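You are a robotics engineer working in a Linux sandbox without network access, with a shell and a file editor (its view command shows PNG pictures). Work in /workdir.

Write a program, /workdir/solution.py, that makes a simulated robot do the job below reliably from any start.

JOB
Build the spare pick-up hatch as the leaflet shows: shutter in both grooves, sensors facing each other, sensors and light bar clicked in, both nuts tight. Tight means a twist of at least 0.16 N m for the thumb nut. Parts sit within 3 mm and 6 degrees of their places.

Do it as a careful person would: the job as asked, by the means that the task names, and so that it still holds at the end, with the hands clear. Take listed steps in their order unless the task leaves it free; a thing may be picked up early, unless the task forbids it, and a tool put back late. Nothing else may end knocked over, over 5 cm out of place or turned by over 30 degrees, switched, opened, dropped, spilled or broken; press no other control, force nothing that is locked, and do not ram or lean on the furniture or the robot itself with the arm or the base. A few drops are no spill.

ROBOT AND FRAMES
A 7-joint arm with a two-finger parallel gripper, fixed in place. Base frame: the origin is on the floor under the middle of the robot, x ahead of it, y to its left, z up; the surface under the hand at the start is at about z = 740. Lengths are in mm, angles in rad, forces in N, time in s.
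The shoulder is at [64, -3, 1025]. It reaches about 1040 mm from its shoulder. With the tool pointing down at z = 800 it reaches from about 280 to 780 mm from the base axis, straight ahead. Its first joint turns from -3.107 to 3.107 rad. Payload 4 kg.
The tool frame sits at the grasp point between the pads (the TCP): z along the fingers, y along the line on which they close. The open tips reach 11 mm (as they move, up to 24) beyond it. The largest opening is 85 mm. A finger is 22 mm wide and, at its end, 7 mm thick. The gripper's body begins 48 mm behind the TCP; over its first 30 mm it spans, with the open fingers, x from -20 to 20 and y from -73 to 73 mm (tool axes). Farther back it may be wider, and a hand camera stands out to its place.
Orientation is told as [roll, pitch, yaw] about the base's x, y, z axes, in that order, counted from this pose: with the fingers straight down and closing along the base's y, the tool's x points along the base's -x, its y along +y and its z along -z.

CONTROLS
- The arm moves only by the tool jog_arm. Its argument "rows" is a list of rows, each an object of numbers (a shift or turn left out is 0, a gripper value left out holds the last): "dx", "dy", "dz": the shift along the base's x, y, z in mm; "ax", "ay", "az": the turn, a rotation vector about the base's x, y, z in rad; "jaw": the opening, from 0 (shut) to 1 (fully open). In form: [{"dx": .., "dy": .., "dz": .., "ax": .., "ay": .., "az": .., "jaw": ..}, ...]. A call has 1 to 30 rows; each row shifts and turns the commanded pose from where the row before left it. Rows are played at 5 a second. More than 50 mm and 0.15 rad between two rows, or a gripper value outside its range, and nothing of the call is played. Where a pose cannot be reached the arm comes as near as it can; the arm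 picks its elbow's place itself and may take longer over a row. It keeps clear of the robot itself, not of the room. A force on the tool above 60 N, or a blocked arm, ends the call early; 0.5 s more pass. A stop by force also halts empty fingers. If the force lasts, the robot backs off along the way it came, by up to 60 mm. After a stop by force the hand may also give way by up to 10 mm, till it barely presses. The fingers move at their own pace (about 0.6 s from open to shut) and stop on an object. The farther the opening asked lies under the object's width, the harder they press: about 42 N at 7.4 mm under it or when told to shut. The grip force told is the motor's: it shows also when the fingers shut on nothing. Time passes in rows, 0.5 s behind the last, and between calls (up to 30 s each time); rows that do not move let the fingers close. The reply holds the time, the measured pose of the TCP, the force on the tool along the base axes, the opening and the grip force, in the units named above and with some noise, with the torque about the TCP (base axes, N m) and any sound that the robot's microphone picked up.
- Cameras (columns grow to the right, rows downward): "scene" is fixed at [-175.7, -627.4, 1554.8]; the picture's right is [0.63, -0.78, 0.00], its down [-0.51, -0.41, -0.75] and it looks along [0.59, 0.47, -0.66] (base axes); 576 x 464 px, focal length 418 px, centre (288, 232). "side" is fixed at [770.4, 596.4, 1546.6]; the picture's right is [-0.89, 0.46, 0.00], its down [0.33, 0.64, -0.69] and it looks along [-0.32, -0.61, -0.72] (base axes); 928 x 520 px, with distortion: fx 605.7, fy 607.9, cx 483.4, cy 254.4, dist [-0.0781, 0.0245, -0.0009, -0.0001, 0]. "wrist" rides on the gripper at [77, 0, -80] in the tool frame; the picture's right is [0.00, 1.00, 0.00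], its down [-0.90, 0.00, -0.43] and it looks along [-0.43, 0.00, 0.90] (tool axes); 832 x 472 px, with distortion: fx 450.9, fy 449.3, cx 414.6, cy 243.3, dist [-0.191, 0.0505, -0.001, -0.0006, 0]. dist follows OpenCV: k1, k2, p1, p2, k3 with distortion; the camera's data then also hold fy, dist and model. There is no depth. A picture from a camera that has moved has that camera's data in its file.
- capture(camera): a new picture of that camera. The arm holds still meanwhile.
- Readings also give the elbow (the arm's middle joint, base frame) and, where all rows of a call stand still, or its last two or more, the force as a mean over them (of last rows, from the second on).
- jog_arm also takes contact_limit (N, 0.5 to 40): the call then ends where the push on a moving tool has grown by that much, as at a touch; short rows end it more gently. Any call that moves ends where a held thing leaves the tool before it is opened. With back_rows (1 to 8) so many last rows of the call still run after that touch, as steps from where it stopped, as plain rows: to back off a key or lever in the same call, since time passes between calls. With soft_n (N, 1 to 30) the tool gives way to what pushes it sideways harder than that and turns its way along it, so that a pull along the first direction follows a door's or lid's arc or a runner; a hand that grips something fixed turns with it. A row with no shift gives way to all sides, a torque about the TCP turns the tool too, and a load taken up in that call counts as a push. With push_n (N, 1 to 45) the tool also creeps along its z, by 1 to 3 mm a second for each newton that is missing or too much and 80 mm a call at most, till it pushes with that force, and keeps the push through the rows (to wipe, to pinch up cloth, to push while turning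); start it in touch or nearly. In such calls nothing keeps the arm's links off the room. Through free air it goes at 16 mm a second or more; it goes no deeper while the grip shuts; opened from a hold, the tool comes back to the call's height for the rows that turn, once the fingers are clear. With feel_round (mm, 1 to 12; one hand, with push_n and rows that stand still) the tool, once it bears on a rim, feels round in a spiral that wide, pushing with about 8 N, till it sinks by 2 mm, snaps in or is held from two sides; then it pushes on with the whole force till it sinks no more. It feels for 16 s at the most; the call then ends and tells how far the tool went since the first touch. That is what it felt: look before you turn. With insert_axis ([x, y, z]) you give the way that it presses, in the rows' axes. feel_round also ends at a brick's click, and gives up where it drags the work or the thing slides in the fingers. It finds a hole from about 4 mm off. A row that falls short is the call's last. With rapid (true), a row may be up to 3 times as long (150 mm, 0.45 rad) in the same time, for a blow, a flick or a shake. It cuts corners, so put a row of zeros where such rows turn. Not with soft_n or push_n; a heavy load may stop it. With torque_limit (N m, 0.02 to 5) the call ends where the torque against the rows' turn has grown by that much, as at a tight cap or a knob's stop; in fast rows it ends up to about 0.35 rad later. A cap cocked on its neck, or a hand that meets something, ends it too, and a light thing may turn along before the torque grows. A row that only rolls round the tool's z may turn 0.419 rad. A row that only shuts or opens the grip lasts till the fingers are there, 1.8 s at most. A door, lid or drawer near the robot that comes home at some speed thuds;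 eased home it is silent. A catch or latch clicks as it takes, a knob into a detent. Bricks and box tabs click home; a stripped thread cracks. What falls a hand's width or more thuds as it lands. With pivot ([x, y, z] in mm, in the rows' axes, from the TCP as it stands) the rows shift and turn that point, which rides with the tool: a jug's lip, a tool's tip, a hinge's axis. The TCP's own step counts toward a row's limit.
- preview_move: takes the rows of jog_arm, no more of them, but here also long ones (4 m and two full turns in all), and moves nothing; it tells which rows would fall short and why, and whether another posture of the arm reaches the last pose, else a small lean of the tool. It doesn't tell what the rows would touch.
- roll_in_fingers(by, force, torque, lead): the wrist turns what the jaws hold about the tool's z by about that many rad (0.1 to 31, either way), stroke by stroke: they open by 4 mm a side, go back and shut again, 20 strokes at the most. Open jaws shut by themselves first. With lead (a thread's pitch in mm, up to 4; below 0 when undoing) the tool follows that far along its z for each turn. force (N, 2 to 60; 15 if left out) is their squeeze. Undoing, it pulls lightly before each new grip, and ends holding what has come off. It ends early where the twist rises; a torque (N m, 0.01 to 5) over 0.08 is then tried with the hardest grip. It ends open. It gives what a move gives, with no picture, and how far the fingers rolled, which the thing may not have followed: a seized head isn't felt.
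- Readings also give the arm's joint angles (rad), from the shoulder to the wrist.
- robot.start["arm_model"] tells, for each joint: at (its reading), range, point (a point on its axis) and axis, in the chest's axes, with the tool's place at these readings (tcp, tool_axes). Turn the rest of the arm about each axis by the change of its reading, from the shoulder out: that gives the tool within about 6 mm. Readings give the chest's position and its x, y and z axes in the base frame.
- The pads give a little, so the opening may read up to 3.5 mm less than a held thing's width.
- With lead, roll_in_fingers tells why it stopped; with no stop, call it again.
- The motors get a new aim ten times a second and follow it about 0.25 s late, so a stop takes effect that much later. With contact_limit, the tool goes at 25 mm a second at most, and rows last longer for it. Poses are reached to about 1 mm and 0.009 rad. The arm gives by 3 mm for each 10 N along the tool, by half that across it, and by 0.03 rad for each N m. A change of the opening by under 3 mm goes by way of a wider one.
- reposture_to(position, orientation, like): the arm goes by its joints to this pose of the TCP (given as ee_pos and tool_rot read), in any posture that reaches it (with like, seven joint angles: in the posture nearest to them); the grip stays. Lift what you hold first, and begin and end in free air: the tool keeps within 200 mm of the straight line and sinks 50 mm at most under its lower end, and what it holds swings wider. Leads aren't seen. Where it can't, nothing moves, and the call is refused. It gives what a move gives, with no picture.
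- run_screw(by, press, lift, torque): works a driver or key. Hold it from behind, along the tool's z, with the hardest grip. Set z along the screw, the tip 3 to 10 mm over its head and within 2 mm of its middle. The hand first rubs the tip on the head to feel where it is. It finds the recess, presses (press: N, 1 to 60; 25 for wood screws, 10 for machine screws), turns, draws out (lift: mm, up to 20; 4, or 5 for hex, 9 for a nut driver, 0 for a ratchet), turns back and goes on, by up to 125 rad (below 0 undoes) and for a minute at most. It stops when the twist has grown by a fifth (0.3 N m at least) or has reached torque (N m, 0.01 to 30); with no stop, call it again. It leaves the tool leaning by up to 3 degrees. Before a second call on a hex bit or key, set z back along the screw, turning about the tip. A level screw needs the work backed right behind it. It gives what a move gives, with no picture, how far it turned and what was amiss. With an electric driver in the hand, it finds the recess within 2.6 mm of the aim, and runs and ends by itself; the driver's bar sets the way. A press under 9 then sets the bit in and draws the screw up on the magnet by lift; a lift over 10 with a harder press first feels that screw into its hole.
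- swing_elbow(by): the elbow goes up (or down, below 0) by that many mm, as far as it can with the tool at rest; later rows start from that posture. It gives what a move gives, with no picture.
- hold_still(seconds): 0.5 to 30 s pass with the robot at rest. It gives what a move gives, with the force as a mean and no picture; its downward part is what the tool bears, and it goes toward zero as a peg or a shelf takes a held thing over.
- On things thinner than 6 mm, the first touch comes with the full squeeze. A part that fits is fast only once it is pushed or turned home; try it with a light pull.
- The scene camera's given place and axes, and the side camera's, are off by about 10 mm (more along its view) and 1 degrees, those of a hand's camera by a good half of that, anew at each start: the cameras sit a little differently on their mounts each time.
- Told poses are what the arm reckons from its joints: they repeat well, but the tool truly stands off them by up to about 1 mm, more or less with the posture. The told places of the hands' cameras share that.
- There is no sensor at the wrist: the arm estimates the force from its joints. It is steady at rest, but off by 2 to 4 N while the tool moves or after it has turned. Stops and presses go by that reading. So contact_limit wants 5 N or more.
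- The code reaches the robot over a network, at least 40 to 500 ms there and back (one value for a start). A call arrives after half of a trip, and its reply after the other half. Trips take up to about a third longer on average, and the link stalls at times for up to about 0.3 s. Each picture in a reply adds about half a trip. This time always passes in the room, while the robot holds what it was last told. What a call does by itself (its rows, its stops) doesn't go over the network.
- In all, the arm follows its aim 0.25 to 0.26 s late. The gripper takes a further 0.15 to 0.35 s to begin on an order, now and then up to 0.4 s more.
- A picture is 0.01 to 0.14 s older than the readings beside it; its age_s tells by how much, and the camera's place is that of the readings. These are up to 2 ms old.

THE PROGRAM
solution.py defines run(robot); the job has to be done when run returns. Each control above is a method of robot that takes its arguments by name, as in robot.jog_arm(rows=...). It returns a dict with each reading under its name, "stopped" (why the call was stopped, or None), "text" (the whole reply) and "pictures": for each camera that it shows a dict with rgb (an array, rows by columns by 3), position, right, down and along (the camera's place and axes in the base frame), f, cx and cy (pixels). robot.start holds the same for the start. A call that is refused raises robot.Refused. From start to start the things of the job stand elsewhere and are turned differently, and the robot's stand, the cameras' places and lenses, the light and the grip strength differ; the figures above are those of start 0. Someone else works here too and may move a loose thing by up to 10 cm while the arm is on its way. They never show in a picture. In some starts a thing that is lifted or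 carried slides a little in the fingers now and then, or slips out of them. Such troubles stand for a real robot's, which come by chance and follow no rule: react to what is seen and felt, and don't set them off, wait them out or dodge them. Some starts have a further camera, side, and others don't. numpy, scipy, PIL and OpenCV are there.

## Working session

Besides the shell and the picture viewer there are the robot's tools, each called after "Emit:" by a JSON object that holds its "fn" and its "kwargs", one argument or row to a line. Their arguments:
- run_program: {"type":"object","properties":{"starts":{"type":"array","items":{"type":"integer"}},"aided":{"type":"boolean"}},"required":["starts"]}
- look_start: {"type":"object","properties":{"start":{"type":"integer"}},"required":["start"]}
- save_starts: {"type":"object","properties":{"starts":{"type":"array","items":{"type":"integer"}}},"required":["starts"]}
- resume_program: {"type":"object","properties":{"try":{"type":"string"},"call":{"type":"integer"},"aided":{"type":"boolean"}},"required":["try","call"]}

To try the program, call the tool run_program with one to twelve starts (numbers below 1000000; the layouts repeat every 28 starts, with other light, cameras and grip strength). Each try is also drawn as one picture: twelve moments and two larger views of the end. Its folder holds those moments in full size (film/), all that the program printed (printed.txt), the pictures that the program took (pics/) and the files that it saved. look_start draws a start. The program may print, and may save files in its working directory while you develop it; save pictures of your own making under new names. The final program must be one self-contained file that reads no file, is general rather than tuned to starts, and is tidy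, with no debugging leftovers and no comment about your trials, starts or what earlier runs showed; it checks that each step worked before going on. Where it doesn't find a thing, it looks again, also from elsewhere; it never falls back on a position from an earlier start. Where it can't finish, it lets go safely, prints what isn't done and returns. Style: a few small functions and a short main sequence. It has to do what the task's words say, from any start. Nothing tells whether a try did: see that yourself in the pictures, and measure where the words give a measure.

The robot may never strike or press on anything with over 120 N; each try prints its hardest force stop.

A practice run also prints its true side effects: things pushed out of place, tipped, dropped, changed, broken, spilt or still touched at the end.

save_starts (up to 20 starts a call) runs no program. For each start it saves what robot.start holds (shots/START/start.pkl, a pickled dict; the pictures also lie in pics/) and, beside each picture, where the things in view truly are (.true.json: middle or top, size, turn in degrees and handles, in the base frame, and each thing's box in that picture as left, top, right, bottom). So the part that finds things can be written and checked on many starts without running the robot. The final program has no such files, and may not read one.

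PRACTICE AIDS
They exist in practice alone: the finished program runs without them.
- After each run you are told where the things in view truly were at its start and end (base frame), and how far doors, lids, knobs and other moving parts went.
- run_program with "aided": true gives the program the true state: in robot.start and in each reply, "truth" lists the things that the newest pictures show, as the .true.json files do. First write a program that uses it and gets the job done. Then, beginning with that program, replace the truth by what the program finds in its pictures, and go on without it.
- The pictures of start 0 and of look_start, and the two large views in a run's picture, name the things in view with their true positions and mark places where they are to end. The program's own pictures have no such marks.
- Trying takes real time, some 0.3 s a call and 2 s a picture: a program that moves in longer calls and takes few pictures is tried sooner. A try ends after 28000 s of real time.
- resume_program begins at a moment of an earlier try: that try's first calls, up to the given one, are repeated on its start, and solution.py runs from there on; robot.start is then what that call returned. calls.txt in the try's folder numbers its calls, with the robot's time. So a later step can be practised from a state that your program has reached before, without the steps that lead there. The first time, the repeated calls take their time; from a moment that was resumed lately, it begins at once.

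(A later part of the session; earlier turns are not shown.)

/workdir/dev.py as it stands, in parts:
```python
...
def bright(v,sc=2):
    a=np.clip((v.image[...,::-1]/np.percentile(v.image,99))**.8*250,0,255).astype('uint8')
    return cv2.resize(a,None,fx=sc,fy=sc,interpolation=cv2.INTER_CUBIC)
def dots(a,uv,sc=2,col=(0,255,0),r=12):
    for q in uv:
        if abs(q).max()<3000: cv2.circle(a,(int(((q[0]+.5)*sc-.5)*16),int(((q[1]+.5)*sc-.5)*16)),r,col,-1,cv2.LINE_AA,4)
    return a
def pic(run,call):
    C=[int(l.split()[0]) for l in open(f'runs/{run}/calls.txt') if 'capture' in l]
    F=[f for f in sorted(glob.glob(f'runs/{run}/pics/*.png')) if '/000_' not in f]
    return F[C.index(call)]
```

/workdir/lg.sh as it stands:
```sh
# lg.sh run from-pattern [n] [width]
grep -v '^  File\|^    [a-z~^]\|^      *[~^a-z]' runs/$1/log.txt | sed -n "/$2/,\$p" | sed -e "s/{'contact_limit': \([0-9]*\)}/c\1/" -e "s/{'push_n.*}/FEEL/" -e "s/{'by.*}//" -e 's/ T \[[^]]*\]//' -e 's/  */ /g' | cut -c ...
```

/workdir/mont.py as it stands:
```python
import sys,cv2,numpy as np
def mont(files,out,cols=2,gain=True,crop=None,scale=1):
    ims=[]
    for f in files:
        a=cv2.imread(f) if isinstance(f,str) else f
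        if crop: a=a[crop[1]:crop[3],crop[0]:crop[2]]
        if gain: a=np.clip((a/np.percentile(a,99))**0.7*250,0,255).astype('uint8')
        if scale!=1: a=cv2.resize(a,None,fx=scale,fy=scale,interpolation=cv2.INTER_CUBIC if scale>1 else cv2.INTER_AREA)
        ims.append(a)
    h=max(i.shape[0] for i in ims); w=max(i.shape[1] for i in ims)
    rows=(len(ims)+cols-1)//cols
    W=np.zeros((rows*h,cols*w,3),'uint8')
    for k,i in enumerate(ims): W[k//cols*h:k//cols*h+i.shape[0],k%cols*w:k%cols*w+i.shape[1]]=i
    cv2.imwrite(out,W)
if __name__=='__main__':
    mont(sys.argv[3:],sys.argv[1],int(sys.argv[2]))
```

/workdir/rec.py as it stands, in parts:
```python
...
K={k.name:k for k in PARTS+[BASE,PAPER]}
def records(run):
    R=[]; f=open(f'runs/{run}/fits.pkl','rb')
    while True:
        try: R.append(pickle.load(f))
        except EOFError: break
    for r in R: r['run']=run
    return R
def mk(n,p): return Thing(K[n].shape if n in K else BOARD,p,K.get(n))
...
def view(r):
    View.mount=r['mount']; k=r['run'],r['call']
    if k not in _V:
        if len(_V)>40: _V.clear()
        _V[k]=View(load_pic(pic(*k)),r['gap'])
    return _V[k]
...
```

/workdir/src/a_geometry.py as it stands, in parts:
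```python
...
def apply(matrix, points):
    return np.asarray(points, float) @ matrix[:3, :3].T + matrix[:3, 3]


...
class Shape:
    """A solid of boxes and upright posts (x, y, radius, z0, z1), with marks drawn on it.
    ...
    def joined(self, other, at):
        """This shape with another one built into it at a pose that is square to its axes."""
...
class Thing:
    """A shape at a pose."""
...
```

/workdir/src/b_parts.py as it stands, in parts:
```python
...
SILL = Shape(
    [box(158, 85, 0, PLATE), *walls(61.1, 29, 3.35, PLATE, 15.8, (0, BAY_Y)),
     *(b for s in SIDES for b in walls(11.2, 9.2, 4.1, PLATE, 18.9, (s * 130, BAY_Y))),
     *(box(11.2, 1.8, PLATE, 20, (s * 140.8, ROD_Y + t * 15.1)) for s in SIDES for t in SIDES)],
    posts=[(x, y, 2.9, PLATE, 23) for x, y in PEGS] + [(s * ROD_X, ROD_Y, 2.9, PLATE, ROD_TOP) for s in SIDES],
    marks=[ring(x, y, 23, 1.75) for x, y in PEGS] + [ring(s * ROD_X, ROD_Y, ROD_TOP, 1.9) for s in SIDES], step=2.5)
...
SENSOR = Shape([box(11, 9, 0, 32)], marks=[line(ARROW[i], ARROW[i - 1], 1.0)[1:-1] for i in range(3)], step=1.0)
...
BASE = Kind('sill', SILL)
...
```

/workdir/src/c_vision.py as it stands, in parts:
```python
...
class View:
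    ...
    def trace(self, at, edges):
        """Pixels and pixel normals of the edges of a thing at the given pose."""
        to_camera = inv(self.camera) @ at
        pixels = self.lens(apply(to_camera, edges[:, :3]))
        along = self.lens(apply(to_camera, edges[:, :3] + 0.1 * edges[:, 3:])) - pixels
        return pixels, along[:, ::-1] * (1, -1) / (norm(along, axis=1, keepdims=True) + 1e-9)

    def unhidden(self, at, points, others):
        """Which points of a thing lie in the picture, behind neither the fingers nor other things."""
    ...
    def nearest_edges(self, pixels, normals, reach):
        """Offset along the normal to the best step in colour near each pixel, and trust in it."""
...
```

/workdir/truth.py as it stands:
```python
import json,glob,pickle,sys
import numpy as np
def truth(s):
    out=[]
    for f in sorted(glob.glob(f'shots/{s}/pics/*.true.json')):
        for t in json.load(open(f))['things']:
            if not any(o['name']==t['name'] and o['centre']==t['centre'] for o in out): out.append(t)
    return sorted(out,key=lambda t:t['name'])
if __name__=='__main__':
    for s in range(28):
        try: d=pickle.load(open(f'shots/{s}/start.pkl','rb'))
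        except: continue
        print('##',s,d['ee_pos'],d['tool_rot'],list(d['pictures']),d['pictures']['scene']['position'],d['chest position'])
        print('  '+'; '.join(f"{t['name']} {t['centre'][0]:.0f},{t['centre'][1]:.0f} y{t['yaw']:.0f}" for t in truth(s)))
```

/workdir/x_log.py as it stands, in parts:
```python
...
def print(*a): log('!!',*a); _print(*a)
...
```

```bash
cd /workdir && sh lg.sh 015_start0 '== shutter' 70; echo ------; sh lg.sh 015_start16 '== thumb' 90
```

```text
== shutter [ 586.8 198.5 752.2 19.5 -23.6 -1744.5] call 183 t 371.5
 take w 10.0 34.0 tool [-55. 0. 156.7] axis [ 0. 0. -1.] wrist [613.93 1.18 0.94]
 #186 fit shutter 0.96 [-0.2 0.2 -0. 2.4 0.1 -0.4] true-est [ 0.8 -1. 0.1] tilt 1
 #190 memo 0.91 130 [ 0.1 0. -0.1] true-est [ 1. -1.6 0.8] tilt 1
 offset [-0.9 2.1]
 #193 hold 0.62 [-1.5 4.4 1.2] true-est [ 1.1 -1.7 4.6] tilt 0
 #193 fit sill 0.86 [-0.3 -0.1 0. -0.1 -0.2 2. ] true-est [-0.4 -1.5 0. ] tilt 0
 #196 hold 0.61 [-0.8 9.1 80.6] true-est [ 5.3 -0.7 14.7] tilt 0
 lower to 147: 166.8 [ 11.4 -2.1 155.7 2.8 -81.8 0.3] F [2.6, 0.1, -2.1]
 #199 hold 0.62 [-0.8 9.5 80.1] true-est [ 5.6 -0.9 14.9] tilt 0
 lower to 147: 88.0 [ 11.6 -1.9 77. 1.9 -81.1 0.6] F [-0.1, -0.6, -2.3]
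 #201 hold 0.67 [-0.8 0.3 79.7] true-est [ 5.1 -1.2 6. ] tilt 0
 lower to -3: 17.0 [ 10.9 -1.5 6.1 1.7 -80.7 0.6] F [0.9, -3.0, -2.2]
 #202 jog_ 3 FEEL 429.6 [646.4, -17.5, 909.1] F [6.3, -0.3, 5.6] gap 9.9 42.2 the tool went since the first touch: [-2.2, -2.9, -0.3]
 #204 hold 0.52 [-1.5 9.3 81. ] true-est [ 7. -0.9 15.2] tilt 1
 lower to -3: 27.9 [ 15.8 -1.1 15.4 -14.4 -92.8 -1.1] F [-0.1, -0.5, -2.3]
 offset [0 0]
 #206 hold 0.69 [-0.4 4.8 0.3] true-est [ 0.6 -0.8 5.8] tilt 1
 #206 fit sill 0.83 [ 0.2 0. 0.1 -0.3 0.6 -0.5] true-est [-0.7 -1.4 0.2] tilt 0
 #209 hold 0.68 [-0.7 4.8 0.6] true-est [ 1. -0.7 5.8] tilt 0
 lower to 147: 148.3 [ 1. 0. 147.5 -0. -5.6 -1.8] F [-0.7, -0.4, 0.9]
 #212 hold 0.71 [-0.8 0.4 78.5] true-est [ 6.3 -1. 5.8] tilt 0
 lower to -3: 17.3 [ 11.8 0.3 5.8 0.2 -85.2 -1.9] F [1.8, 0.0, -3.0]
 #213 jog_ 3 FEEL 466.9 [648.5, -15.6, 908.8] F [0.8, -3.2, 3.2] gap 9.9 41.6 the tool went since the first touch: [-0.4, 0.9, -0.4]
 #215 hold 0.50 [ 1. 4.5 -0.3] true-est [-1. -1. 5.2] tilt 0
 lower to -3: 6.6 [ 1. -0.2 4.9 10.3 -13. -17.8] F [2.6, -3.0, -0.4]
 offset [0 0]
 #217 hold 0.38 [ 0.9 -0.3 40.7] true-est [2.4 0.2 3.1] tilt 1
 #217 fit sill 0.85 [-0.2 -0.1 -0. 0.4 0. -0.6] true-est [-0.6 -1.5 0.1] tilt 0
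 #219 hold 0.44 [ 1. 9.8 -1.5] true-est [-0.3 -0.8 10.2] tilt 3
 #219 fit sill 0.89 [0.1 0. 0. 0. 0.6 0.7] true-est [-0.7 -1.5 0.2] tilt 0
 #221 hold 0.62 [-0.9 5.1 1.1] true-est [ 1.4 -0.2 6.7] tilt 2
 #221 fit sill 0.85 [-0.1 -0. 0. 0.4 0.3 -0.3] true-est [-0.6 -1.6 0.2] tilt 0
 #224 hold 0.67 [-0.9 5.2 0.6] true-est [ 1.3 -0.4 6.3] tilt 1
 lower to 147: 163.1 [ -0.1 -0.6 162.9 -1.4 1.2 -4.8] F [1.7, 0.2, -1.6]
 #225 jog_ 3 FEEL 497.0 [645.5, -16.5, 1063.8] F [-6.6, -2.5, 7.2] gap 9.9 41.9 the tool went since the first touch: [-3.1, 0.1, -2.4]
 #227 hold 0.61 [1.5 0.9 0.4] true-est [ 1.9 -0.5 4.5] tilt 3
 lower to 147: 157.2 [ 3.1 -0.4 156.2 2.5 -7.7 6.8] F [-0.2, 1.0, -0.9]
 offset [0 0]
 #229 hold 0.77 [ 0. 3.6 -78.7] true-est [-1.2 -0.9 3. ] tilt 3
 #229 fit sill 0.84 [ 0. 0.1 0.1 0.4 0.5 -0.7] true-est [-0.7 -1.5 0.3] tilt 0
 #231 hold 0.68 [ 0.1 3.6 -78.3] true-est [-1.2 -1.2 2.7] tilt 1
 #231 fit sill 0.84 [0. 0.2 0.1 0.1 0.3 0.4] true-est [-0.7 -1.3 0.4] tilt 0
 #234 hold 0.67 [ 0.3 3.6 -77.4] true-est [-3.1 -0.7 2.4] tilt 2
 lower to 147: 159.1 [ 1.5 -0.4 157.6 1.5 -11.3 -0.5] F [0.6, -1.2, -1.5]
 #235 jog_ 3 FEEL 509.5 [661.2, -14.0, 1043.6] F [2.2, 0.5, 0.1] gap 9.9 41.6 out of reach, approached as far as the arm can: row 3 (row 3: joint 6 at its end (1 is at the shoulder); short b
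 #237 hold 0.71 [-0.3 4.9 1.2] true-est [ 3.3 -0.6 7.2] tilt 7
 lower to 147: 174.6 [ 13. -0.6 151.3 4.3 -173.8 7. ] F [1.3, 0.2, -0.6]
!! shutter: it does not go into its place
Traceback (most recent call last):
<run_path>.Failed: it does not go into its place

wall 1232 sim 512.3 cpu 90 calls 238 pics 75
------
== thumb nut [ 436.2 132. 740.3 -0. -0. 2212.3] call 230 t 472.8
 take w 23.8 47.8 tool [ 0. 0. 26.8] axis [ 0. 0. -1.] wrist [402.01 0.46 -0.48]
 #233 fit thumb nut 0.96 [ 0. 0.5 0. 0. -0. -0. ] true-est [ 1.1 -1.4 0.3] tilt 0
 #237 memo 0.93 76 [0.2 0. 0.1] true-est [ 0.7 -1.1 0.4] tilt 0
 offset [-2.1 1. ]
 #240 hold 1.00 [0. 0.1 1.1] true-est [ 1. -1. 0.4] tilt 0
 #240 fit sill 0.89 [-0.6 0.1 -0. -0.1 0.1 -2. ] true-est [ 0.6 -0.5 0.1] tilt 0
 #243 hold 1.00 [-0. -0.3 -2.3] true-est [ 1.4 -0.9 -0.6] tilt 2
 lower to -3: 6.5 [ 0.5 0.9 6.3 0.1 12.4 -0.1] F [2.4, -2.1, -3.2]
 #244 jog_ 3 FEEL 509.7 [443.3, 9.3, 963.0] F [-2.3, -5.1, 7.9] gap 22.9 43.6 the tool went since the first touch: [-0.3, -0.2, -0.7]
 #246 hold 1.00 [ 0.1 -0. 3.7] true-est [ 1.2 -0.8 -1.1] tilt 0
 lower to -3: 3.9 [ 0.6 0.6 3.9 -10.2 -0.6 -14.1] F [-1.5, -2.4, 0.6]
 #247 roll 0 573.2 [442.9, 9.6, 961.3] F [0.3, 3.4, -2.3] gap 34.8 0.0 fingers rolled: 15.359 strokes: 6
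 #248 roll 0 634.4 [444.0, 9.9, 959.7] F [-0.7, 6.0, -3.2] gap 34.8 0.0 fingers rolled: 13.614 strokes: 5
 #249 roll 0 683.3 [443.6, 9.0, 958.4] F [0.7, 0.4, -1.1] gap 34.8 0.1 fingers rolled: 6.51 strokes: 5 stopped: the twist at the wrist rose to the torque asked for
 #251 fit sill 0.83 [-0.3 0.3 -0.2 1.1 0. -1.2] true-est [ 0.3 -0.9 -0.1] tilt 0
 #251 fit thumb nut 1.00 [-0.3 0.5 -0.1 -0.1 0. -0. ] true-est [-0.5 -1.1 0.8] tilt 0
 seated [-143.2 64.4 190.5 0. 0. 0. ]
== thumb nut [ 487.9 100. 740.3 0. -0. 2548.1] call 251 t 685.0
 take w 23.8 47.8 tool [ 0. 0. 26.8] axis [ 0. 0. -1.] wrist [442.42 0.55 0.75]
 #255 fit thumb nut 0.71 [ 0.3 0.4 0. 0. -0. -0. ] true-est [ 1.3 -0.1 0.4] tilt 0
 #259 memo 0.98 82 [-0.1 0. 0. ] true-est [ 1.5 -0.4 0.1] tilt 0
 offset [ 2. -1.1]
 #262 hold 0.96 [-0. 0. 0.9] true-est [ 0.6 -1.2 0.1] tilt 0
 #262 fit sill 0.82 [ 0.6 -0.7 0.1 -0.7 0.3 3.7] true-est [ 0.2 -0.9 2.8] tilt 0
 #265 hold 0.99 [-0.5 -0.1 -1.7] true-est [ 0.9 -1.1 -0.2] tilt 0
 lower to -3: 6.6 [-0. 0.3 6.6 2. -3.4 2.9] F [-2.2, 0.6, -0.3]
 #266 jog_ 3 FEEL 715.6 [728.5, -20.9, 963.3] F [0.2, 0.1, -0.6] gap 24.1 44.0 the tool went since the first touch: [-0.6, 0.1, -0.1] stopped in row 3: it sank and bears again, or is held fr
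 #268 hold 0.98 [0.1 0.6 3.6] true-est [ 0.4 -1.1 0.5] tilt 0
 lower to -3: 7.4 [ -0.1 -0.4 7.3 -21.1 -4.3 -4.2] F [0.3, 0.1, 0.1]
 offset [0 0]
 #270 hold 0.95 [0. 0.6 3.2] true-est [-0.1 -0.9 1.1] tilt 0
 #270 fit sill 0.81 [-0. -0.4 0.2 -0.8 0.5 1.3] true-est [ 0.1 -1.2 3. ] tilt 0
 #272 hold 0.99 [0. 0.5 2.9] true-est [-0.4 -0.3 1. ] tilt 1
 #272 fit sill 0.84 [ 0.4 0.6 0.1 -0.4 0.3 -1.4] true-est [-0.2 -0.5 3. ] tilt 0
 #275 hold 0.99 [-0.5 -0.1 -0.9] true-est [ 0.9 -1.3 -0.3] tilt 0
 lower to -3: 6.5 [-0.6 0.8 6.4 -1.4 -1.5 4.7] F [-0.5, 1.3, 0.9]
 #276 jog_ 3 FEEL 731.0 [728.5, -20.8, 963.1] F [0.3, 1.2, 0.1] gap 24.1 43.5 the tool went since the first touch: [-0.4, 0.0, -0.1] stopped in row 3: it sank and bears again, or is held fro
 #278 hold 0.99 [0. 0.7 2.8] true-est [ 0.4 -1.3 0.4] tilt 0
 lower to -3: 7.1 [ -0.7 0.2 7.1 -17.4 -0.6 1.4] F [-0.2, -0.1, -0.2]
 offset [0 0]
 #280 hold 0.98 [-0.4 0.1 4. ] true-est [ 0. -1.1 0.1] tilt 0
 #280 fit sill 0.81 [-0.3 -0.3 0.1 -0.2 0.5 -3. ] true-est [-0. -0.9 3.1] tilt 0
 #282 hold 0.98 [-0.4 0.1 3.7] true-est [ 0.7 -1.1 0.3] tilt 1
 #282 fit sill 0.84 [ 0.1 0.1 0.1 -0.3 0.2 1.6] true-est [-0. -0.7 3.2] tilt 0
 #285 hold 0.99 [-0.5 -0. 0.1] true-est [ 0.7 -1.3 -0.3] tilt 0
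 lower to -3: 6.4 [-0.4 0.6 6.4 -4.1 -0.2 3.3] F [-0.4, -0.5, 0.1]
 #286 jog_ 3 FEEL 746.6 [728.6, -20.9, 962.9] F [0.1, -0.9, -0.3] gap 24.1 43.7 the tool went since the first touch: [-0.4, 0.1, -0.1] stopped in row 3: it sank and bears again, or is held f
 #288 hold 0.98 [0. 0.7 3.5] true-est [ 0.2 -1.3 0.4] tilt 0
 lower to -3: 7.2 [ -0.4 -0. 7.1 -21.5 1.6 2.7] F [0.1, 0.1, 0.4]
 offset [0 0]
 #290 hold 0.98 [-0.4 0.1 4.4] true-est [ 0.3 -1.3 0.5] tilt 0
 #290 fit sill 0.80 [-0. -0.1 -0. 0.3 0.5 -3. ] true-est [-0.2 -0.9 3.1] tilt 0
 #292 hold 0.98 [-0.4 0.1 4.1] true-est [ 0.8 -1. -0.3] tilt 1
 #292 fit sill 0.84 [ 0.2 0.3 -0. 0. -0.1 2.5] true-est [-0.2 -0.6 3.1] tilt 0
 #295 hold 0.99 [ 0.1 0.6 -35.6] true-est [ 0.1 -1. 0.6] tilt 0
 lower to -3: 7.5 [ -0.1 0. 7.4 -33.6 -1.8 3.2] F [-0.4, 0.7, -1.1]
 #296 jog_ 3 FEEL 762.1 [728.9, -20.8, 963.2] F [0.2, 0.6, -0.4] gap 24.1 44.2 the tool went since the first touch: [-0.4, 0.0, -0.1] stopped in row 3: it sank and bears again, or is held fr
 #298 hold 0.98 [-0.5 0.2 3.5] true-est [ 0.7 -1.1 -0.1] tilt 0
 lower to -3: 6.7 [ -0.2 0.8 6.7 -15.9 -3.9 9.4] F [0.6, -0.1, -0.5]
!! thumb nut: it does not go into its place
Traceback (most recent call last):
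<run_path>.Failed: it does not go into its place

wall 1639 sim 765.0 cpu 96 calls 299 pics 93
```

```bash
cd /workdir && cat rec.py pm.py ov.py cat.sh t2.py; ls runs; ls runs/015_start5; ls
```

```text
from dev import *
from sol import *
import sol
K={k.name:k for k in PARTS+[BASE,PAPER]}
def records(run):
    R=[]; f=open(f'runs/{run}/fits.pkl','rb')
    while True:
        try: R.append(pickle.load(f))
        except EOFError: break
    for r in R: r['run']=run
    return R
def mk(n,p): return Thing(K[n].shape if n in K else BOARD,p,K.get(n))
_V={}
def view(r):
    View.mount=r['mount']; k=r['run'],r['call']
    if k not in _V:
        if len(_V)>40: _V.clear()
        _V[k]=View(load_pic(pic(*k)),r['gap'])
    return _V[k]
def others(r): return [mk(n,p) for n,p in r['others']]
def show(T): return np.r_[T[:3,3],Rotation.from_matrix(T[:3,:3]).as_rotvec()*1000].round(1)
def holds(run):
    S=[]; R=records(run)
    for i,r in enumerate(R):
        if r['held']:
            if not S or not np.array_equal(S[-1][-1]['grip'],r['grip']) or (not R[i-1]['held'] and R[i-1]['name']==r['name']): S.append([])
            S[-1].append(r)
    return S
def draw(r,at,sc=2,aloft=None):
    v=view(r); a=bright(v,sc); t=mk(r['name'],at)
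    return dots(a,v.trace(at,v.clear_edges(t,others(r),r['held']))[0],sc,r=8*sc)
from dev import *
from mont import mont
fs=[]
for a in sys.argv[1:]:
    r,c=a.split(':'); fs+=[pic(r,int(k)) for k in c.split(',')]
mont(fs,'v/a.png',2)
from rec import *
from mont import mont
ims=[]; sc=int(sys.argv[1])
for a in sys.argv[2:]:
    run,call,name,which=a.split(':')[:4]; r=[r for r in records(run) if r['call']==int(call) and name in r['name']][0]
    for w in which.split(','):
        im=draw(r,r[w],sc); v=view(r); t=mk(r['name'],r[w]); P=v.trace(r[w],v.clear_edges(t,others(r),r['held']))[0]
        c=((P.min(0)+P.max(0))/2*sc).astype(int); x0,y0=np.clip(c-(400,400),0,(832*sc-800,472*sc-800)); ims.append(im[y0:y0+800,x0:x0+800])
mont(ims,'v/a.png',2,gain=False)
cat src/[a-y]_*.py > sol.py
from tw import *
import time,sys
for s in map(int,sys.argv[1:]):
    W=world(s); out=[]; sill=[t for t in W if t.shape is SILL][0]; t0=time.time()
    area=Delaunay([apply(thing.pose, corner)[:2] for thing in W for corner in product(*zip(thing.shape.low, thing.shape.high))])
    for k in KINDS.values():
        for seats in k.seats:
            p=[t for t in W if t.kind is k and t.seat is None][0]; o=[t for t in W if t is not p]; goals=[sill.pose@x for x in seats]
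            g,goal=plan_grip(p,o,goals)
            if g is None:
                t1=time.time()
                places=list(islice((t.pose for t in islice(free_places(p,o,area,740),300) if plan_grip(t,o,goals)[0]),30))
                g,place=plan_grip(p,o,places,False)
                out.append(f'{k.name}:fetch({len(places)},{time.time()-t1:.0f}s,'+(f'{norm((place-p.pose)[:2,3]):.0f}mm,{g.approach[:3,2].round(2)})' if g else 'NONE)')); goal=goals[0]
            p.pose,p.seat=goal,1
    print(s,f'{time.time()-t0:.0f}s',*out,flush=True)
003_start21
004_start9
005_start24
006_start0
007_start9
008_start9
009_start13
010_start13
011_start13
012_start0
012_start1
012_start10
012_start11
012_start12
012_start16
012_start22
012_start24
012_start25
012_start5
013_start0
013_start13
013_start16
013_start5
014_start0
014_start13
014_start16
014_start5
015_start0
015_start13
015_start16
015_start5
calls.txt
film
film.png
fits.pkl
log.txt
pics
printed.txt
solution.py
base0.py
cal0.pkl
cal9.pkl
cat.sh
dev.py
ds.py
last.sh
lg.sh
m0.py
m1.py
m2.py
m3.py
m4.py
m5.py
m6.py
m7.py
m8.py
m9.py
mk.sh
mont.py
o1.txt
o2.txt
ov.py
pics
pm.py
rec.py
runs
shots
sol.py
solution.py
src
start0
t1.py
t10.py
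t11.py
t12.py
t2.py
t3.py
t4.py
t5.py
t6.py
t7.py
t8.py
t9.py
truth.py
tw.py
v
x1.py
x2.py
x3.py
x4.py
x_log.py
```

```bash
cd /workdir && python pm.py 015_start0:190,193,196,199,201,212 && cat dev.py mont.py tw.py
```

```text
import glob,json,pickle,sys,os
import numpy as np, cv2
np.set_printoptions(precision=2,suppress=True,linewidth=200)
def load_pic(f):
    p=json.load(open(f[:-4]+'.json')); p={k:(np.array(v) if isinstance(v,list) else v) for k,v in p.items()}
    p['rgb']=cv2.imread(f)[...,::-1].copy(); return p
def bright(v,sc=2):
    a=np.clip((v.image[...,::-1]/np.percentile(v.image,99))**.8*250,0,255).astype('uint8')
    return cv2.resize(a,None,fx=sc,fy=sc,interpolation=cv2.INTER_CUBIC)
def dots(a,uv,sc=2,col=(0,255,0),r=12):
    for q in uv:
        if abs(q).max()<3000: cv2.circle(a,(int(((q[0]+.5)*sc-.5)*16),int(((q[1]+.5)*sc-.5)*16)),r,col,-1,cv2.LINE_AA,4)
    return a
def pic(run,call):
    C=[int(l.split()[0]) for l in open(f'runs/{run}/calls.txt') if 'capture' in l]
    F=[f for f in sorted(glob.glob(f'runs/{run}/pics/*.png')) if '/000_' not in f]
    return F[C.index(call)]
import sys,cv2,numpy as np
def mont(files,out,cols=2,gain=True,crop=None,scale=1):
    ims=[]
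    for f in files:
        a=cv2.imread(f) if isinstance(f,str) else f
        if crop: a=a[crop[1]:crop[3],crop[0]:crop[2]]
        if gain: a=np.clip((a/np.percentile(a,99))**0.7*250,0,255).astype('uint8')
        if scale!=1: a=cv2.resize(a,None,fx=scale,fy=scale,interpolation=cv2.INTER_CUBIC if scale>1 else cv2.INTER_AREA)
        ims.append(a)
    h=max(i.shape[0] for i in ims); w=max(i.shape[1] for i in ims)
    rows=(len(ims)+cols-1)//cols
    W=np.zeros((rows*h,cols*w,3),'uint8')
    for k,i in enumerate(ims): W[k//cols*h:k//cols*h+i.shape[0],k%cols*w:k%cols*w+i.shape[1]]=i
    cv2.imwrite(out,W)
if __name__=='__main__':
    mont(sys.argv[3:],sys.argv[1],int(sys.argv[2]))
from sol import *
from truth import truth
np.set_printoptions(precision=2,suppress=True,linewidth=200)
KINDS={k.name:k for k in PARTS}
NAMES={'beam sender':'sender','beam receiver':'receiver','shutter pane':'shutter'}
def from_truth(t):
    n=NAMES.get(t['name'],t['name']); x,y,_=t['centre']; yaw=np.radians(t['yaw'])+{'cup rail':PI/2,'receiver':PI}.get(n,0)
    at=flat(x,y,t['foot_top_z'][0],yaw)
    if n in('sender','receiver'): at=at@flat(-1.5)
    sh={'hatch sill':SILL,'parts board':BOARD,'hatch leaflet':LEAFLET}.get(n) or KINDS[n].shape
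    th=Thing(sh,at,KINDS.get(n)); th.name=n; return th
def world(s):
    W=[from_truth(t) for t in truth(s)]
    if not any(t.shape is LEAFLET for t in W):
        sl=[t for t in W if t.shape is SILL][0]
        th=Thing(LEAFLET,flat(786,-290,740,np.radians(-88)) if sl.pose[1,3]<50 else flat(778,434,740,np.radians(-48))); th.name='leaflet?'; W.append(th)
    return W
```

View /workdir/v/a.png

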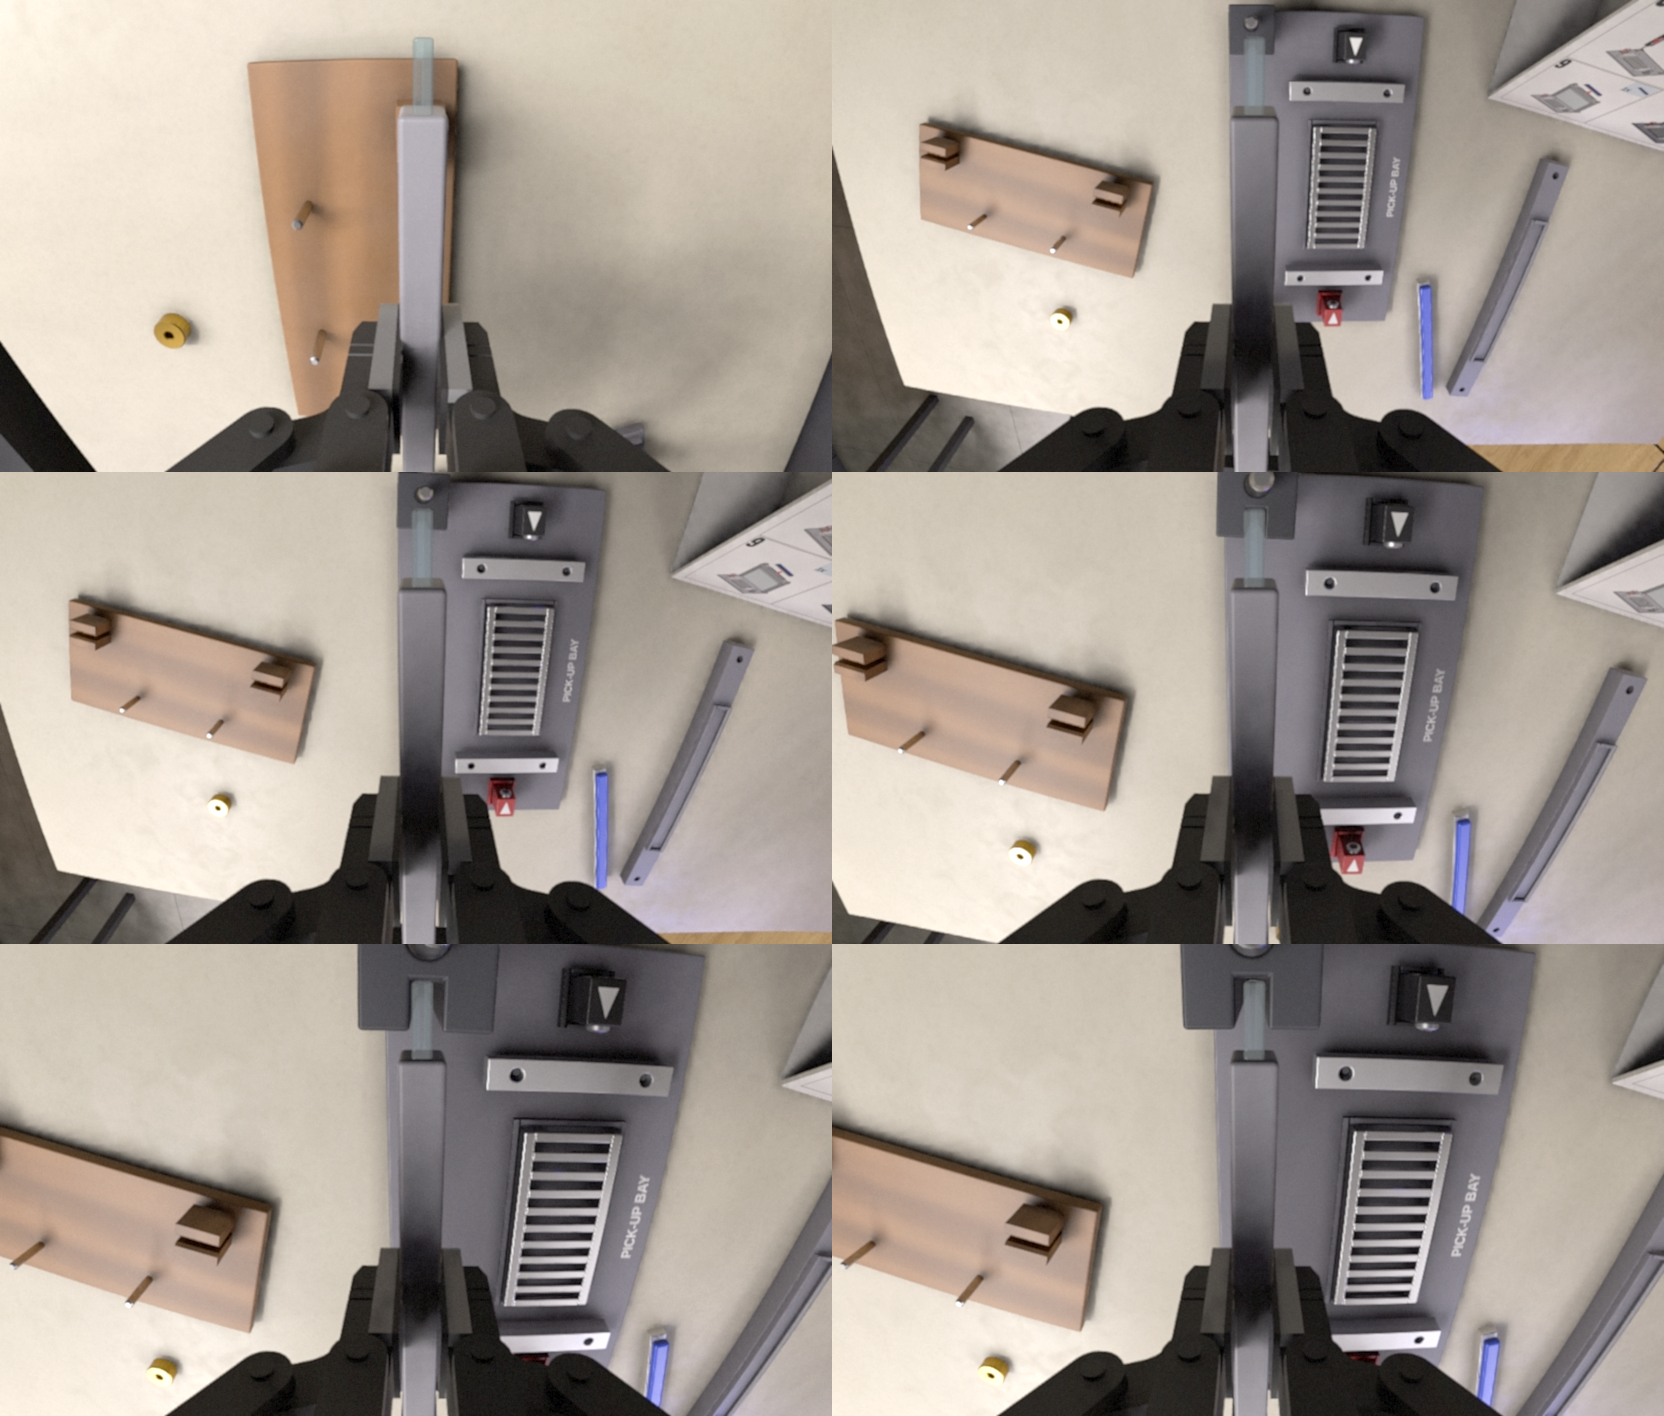

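```bash
cd /workdir && sh lg.sh 015_start5 '== light' 40; sh lg.sh 014_start0 '== light' 30; cat > z1.py <<'E'
from dev import *
from mont import mont
fs=[]
for a in sys.argv[2:]:
    r,c=a.split(':'); fs+=[pic(r,int(k)) for k in c.split(',')]
crop=list(map(int,sys.argv[1].split(',')))
mont(fs,'v/a.png',crop[5],crop=crop[:4],scale=crop[4])
E
python z1.py 370,0,470,180,4,4 015_start0:190,193,196,201
```

```text
== light bar [620.8 208.1 740.2 0. -0. 631.7] call 274 t 862.8
 take w 14.0 38.0 tool [20. 0. 31.7] axis [ 0. 0. -1.] wrist [619.95 0.99 0.27]
 #277 fit light bar 0.79 [ 0.2 0.2 -0. 0. -0. 1.4] true-est [-0.3 -1. 0.6] tilt 0
 #281 memo 0.64 73 [ 0.1 0. -0.1] true-est [-0.3 -0.6 -0.2] tilt 0
 offset [ 2.1 -0.9]
 #284 hold 0.66 [ 1.5 9.8 80.3] true-est [-1.9 -0.5 11.7] tilt 0
 #284 fit sill 0.87 [-0.6 0.3 0.2 0.1 0.3 -3.7] true-est [-0.1 -1.1 3.8] tilt 0
 #286 hold 0.88 [ 0.3 4.2 58.7] true-est [ 0.4 -0.8 4.9] tilt 0
 #286 fit sill 0.87 [-0.3 0. -0. 0.5 0.3 0.2] true-est [-0.1 -1.1 3.8] tilt 0
 #289 hold 0.90 [ 0.6 5.9 60.6] true-est [-0.4 -0.9 6.7] tilt 0
 lower to -3: 10.5 [ 1.8 -1.2 10.1 -2.4 3.7 0.2] F [1.2, 0.3, -0.1]
 #290 jog_ 3 FEEL 892.5 [383.7, 449.9, 963.2] F [1.6, -0.6, 1.0] gap 12.9 40.8 the tool went since the first touch: [-2.7, 1.0, -4.8] heard: snap stopped in row 3: it sank and bears again, o
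 #292 hold 0.63 [ 1.2 7.6 -38.2] true-est [-1.6 -0.8 5.7] tilt 0
 lower to -3: 13.7 [ 1.6 1.1 5.2 2. -94.3 -6.6] F [0.3, 1.4, 0.2]
 #300 fit sill 0.84 [ 0.2 -0. 0. -0.6 -0.2 0.2] true-est [-0.3 -1.1 3.8] tilt 0
 #300 fit light bar 0.78 [-0. 0.1 0. -0. -0. 0.8] true-est [-0.7 -1.8 0.6] tilt 0
 seated [ -0. 65.1 190.6 -0. -0. 0.8]
wall 1855 sim 907.0 cpu 101 calls 300 pics 91
```

View /workdir/v/a.png

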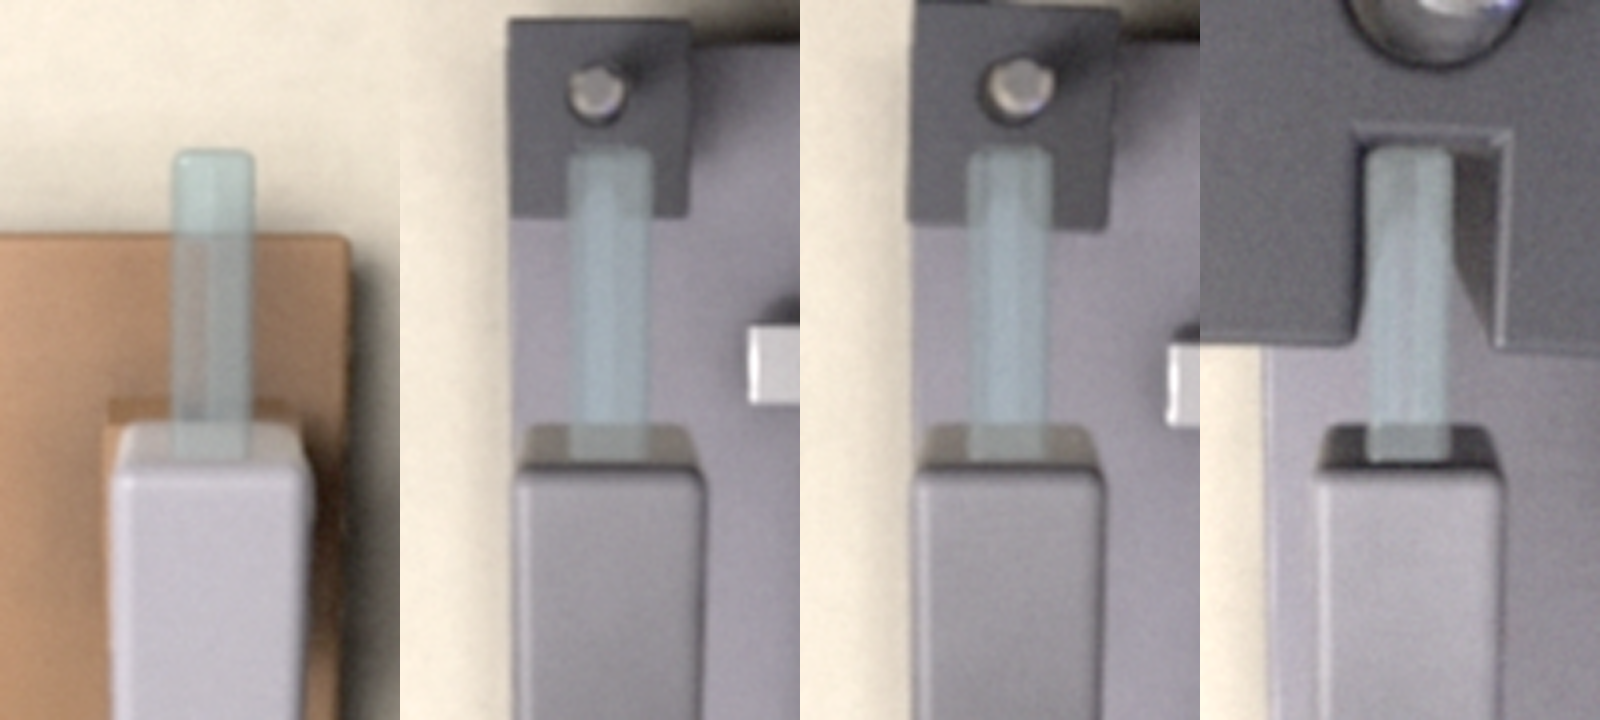

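```bash
cd /workdir && python z1.py 340,0,500,472,2.2,5 015_start5:277,281,284,289,292
```

```text
Traceback (most recent call last):
  File "/workdir/z1.py", line 6, in <module>
    crop=list(map(int,sys.argv[1].split(',')))
ValueError: invalid literal for int() with base 10: '2.2'
```

View /workdir/v/a.png

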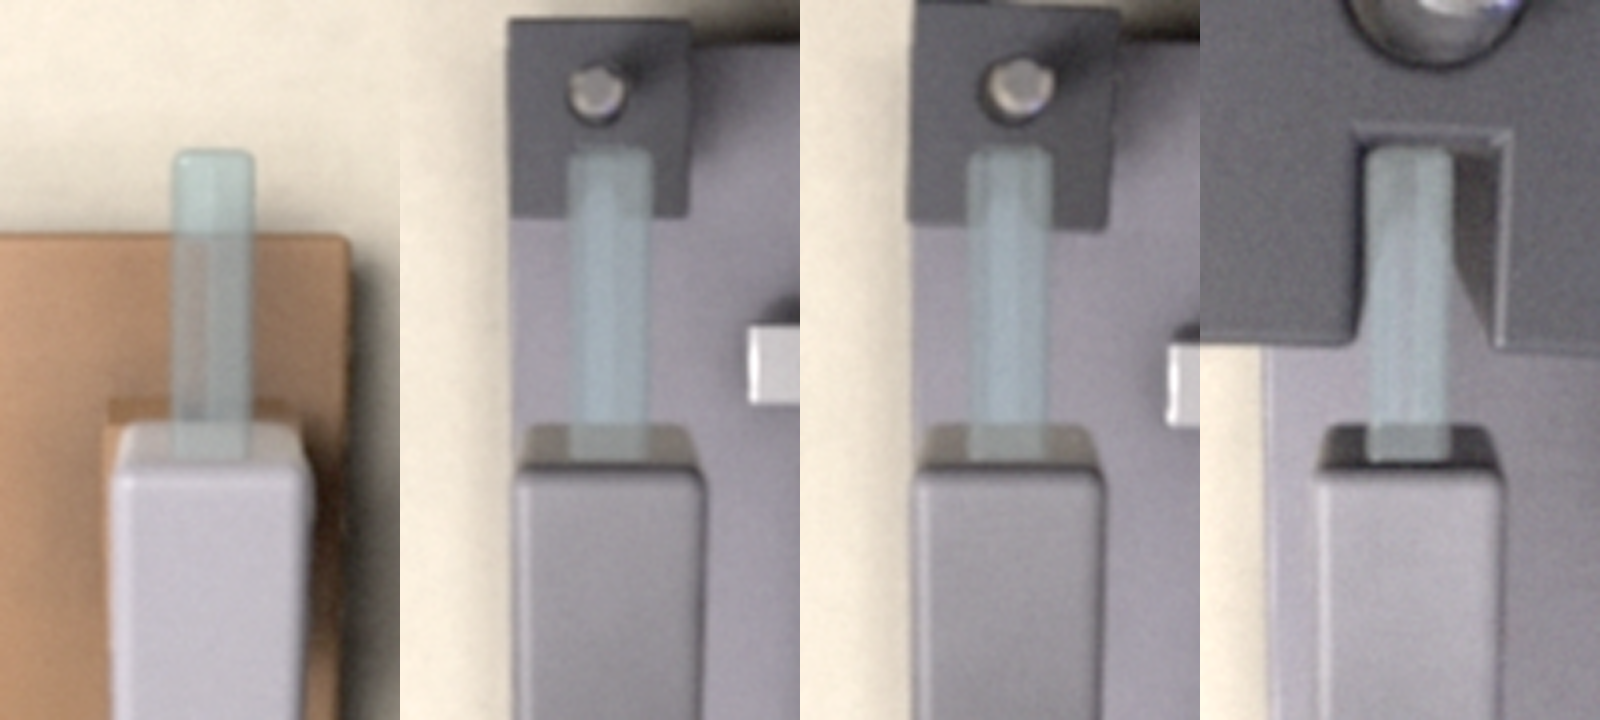

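```bash
cd /workdir && python z1.py 360,0,480,400,3,5 015_start5:277,281,284,289,292
```

```text
(no output)
```

View /workdir/v/a.png

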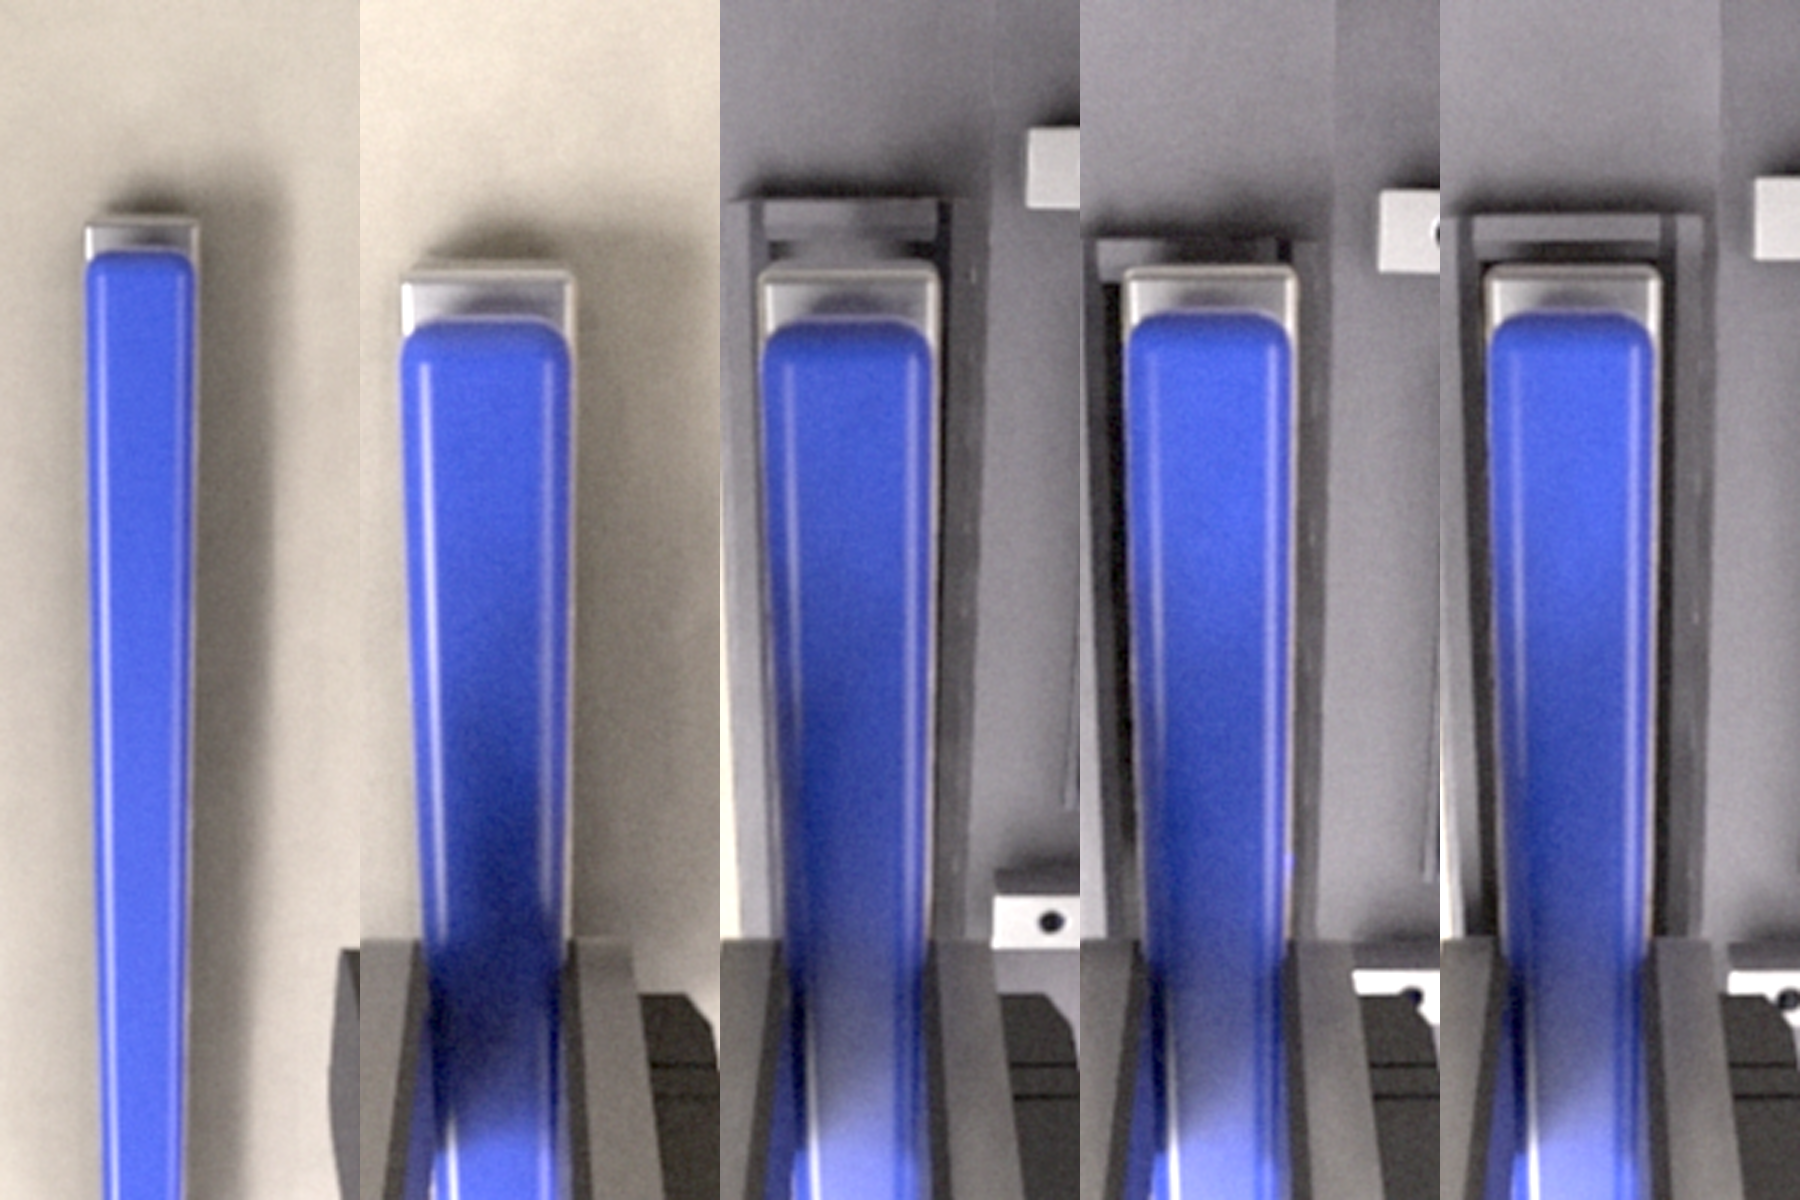

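```bash
cd /workdir && cat > h1.py <<'E'
from rec import *
import glob
def sill_of(r):
    sh=SILL
    for n,at in r.get('seated',[]): sh=sh.joined(K[n].shape,at)
    return sh
def others2(r):
    return [Thing(sill_of(r),p,BASE) if n=='sill' else mk(n,p) for n,p in r['others']]
def series(run):
    S=[]
    for r in records(run):
        if r.get('what')=='memo': S.append([r])
        elif r.get('what')=='check' and S: S[-1].append(r)
    return S
def err(r,at):
    if not r['truth']: return np.full(3,np.nan)
    sh=K[r['name']].shape; mid=apply(at,(sh.low+sh.high)/2+(1.5*(sh is SENSOR),0,0))
    return at[:3,:3].T@(r['truth'][0]['centre']-mid)
if __name__=='__main__':
    for run in sorted(glob.glob('runs/01[345]*')):
        run=run[5:]
        try: S=series(run)
        except Exception as e: print(run,e); continue
        print(run,len(S),sum(map(len,S)))
    r=S[-1][-1]; print(r['truth'])
E
python h1.py
```

```text
013_start0 [Errno 2] No such file or directory: 'runs/013_start0/fits.pkl'
013_start13 [Errno 2] No such file or directory: 'runs/013_start13/fits.pkl'
013_start16 [Errno 2] No such file or directory: 'runs/013_start16/fits.pkl'
013_start5 [Errno 2] No such file or directory: 'runs/013_start5/fits.pkl'
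014_start0 0 0
014_start13 0 0
014_start16 0 0
014_start5 0 0
015_start0 8 47
015_start13 1 1
015_start16 11 59
015_start5 13 54
[{'name': 'light bar', 'centre': [367.0, 442.0, 940.0], 'size': [180.0, 14.0, 17.0], 'yaw': 25.0, 'tilt': 0, 'foot_top_z': [931.0, 948.0]}]
```

```bash
cd /workdir && cat > h2.py <<'E'
from h1 import *
import time
def surface(view,thing,pixels,margin=0.4):
    rays=cv2.undistortPoints(np.float32((pixels-view.centre)/view.focal)[:,None],np.eye(3),np.array(view.dist,float))[:,0]
    cam=inv(thing.pose)@view.camera
    rays=np.c_[rays,np.ones(len(rays))]@cam[:3,:3].T+1e-9
    boxes=thing.shape.boxes+[[-margin],[margin]]
    a,b=(boxes[:,0]-cam[:3,3])/rays[:,None],(boxes[:,1]-cam[:3,3])/rays[:,None]
    enter,leave=np.minimum(a,b).max(axis=2),np.maximum(a,b).min(axis=2)
    depth=np.where(leave>enter,enter,np.inf).min(axis=1)
    return cam[:3,3],rays,depth
def as_seen2(thing,view,others,thr=2.0):
    img=cv2.GaussianBlur(view.image,(0,0),0.8)
    gx,gy=cv2.Sobel(img,-1,1,0)/8,cv2.Sobel(img,-1,0,1)/8
    k=32/view.grain
    e=cv2.Canny(np.int16(gx*k),np.int16(gy*k),thr*8,thr*16,L2gradient=True)
    r,c=np.nonzero(e); keep=((r+c)%3==0); r,c=r[keep],c[keep]
    ang=0.5*np.arctan2(2*cv2.blur((gx*gy).sum(2),(5,5)),cv2.blur((gx*gx-gy*gy).sum(2),(5,5)))[r,c]
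    P=np.c_[c,r].astype(float); N=np.c_[np.cos(ang),np.sin(ang)]
    off,trust=view.nearest_edges(P,N,1.0); P=P+off[:,None]*N
    eye,rays,depth=surface(view,thing,P); _,rays2,_=surface(view,thing,P+N[:,::-1]*(1,-1))
    ok=np.isfinite(depth)&(trust>0.9)
    t=(rays2-rays)[ok]; t/=norm(t,axis=1,keepdims=True)
    E=np.c_[eye+rays[ok]*depth[ok,None],t]
    E=E[view.unhidden(thing.pose,E[:,:3],others)]
    return Shape(rough=thing.shape.boxes,marks=[E])
if __name__=='__main__':
    ims=[]
    for s in series('015_start5'):
        m=s[0]
        if m['name'] in [i[0] for i in ims]: continue
        v=view(m); t=mk(m['name'],m['new']); sh=as_seen2(t,v,others2(m))
        a=dots(bright(v,2),v.trace(t.pose,sh.edges)[0],2,r=14); ims.append((m['name'],a[:, 640:1024])); print(m['name'],len(sh.edges))
    from mont import mont
    mont([i[1] for i in ims],'v/a.png',5,gain=False)
E
python h2.py
```

```text
bay grid 2274
cup rail 463
sender 230
receiver 184
door guide 317
shutter 588
head bar 1093
thumb nut 267
light bar 846
```

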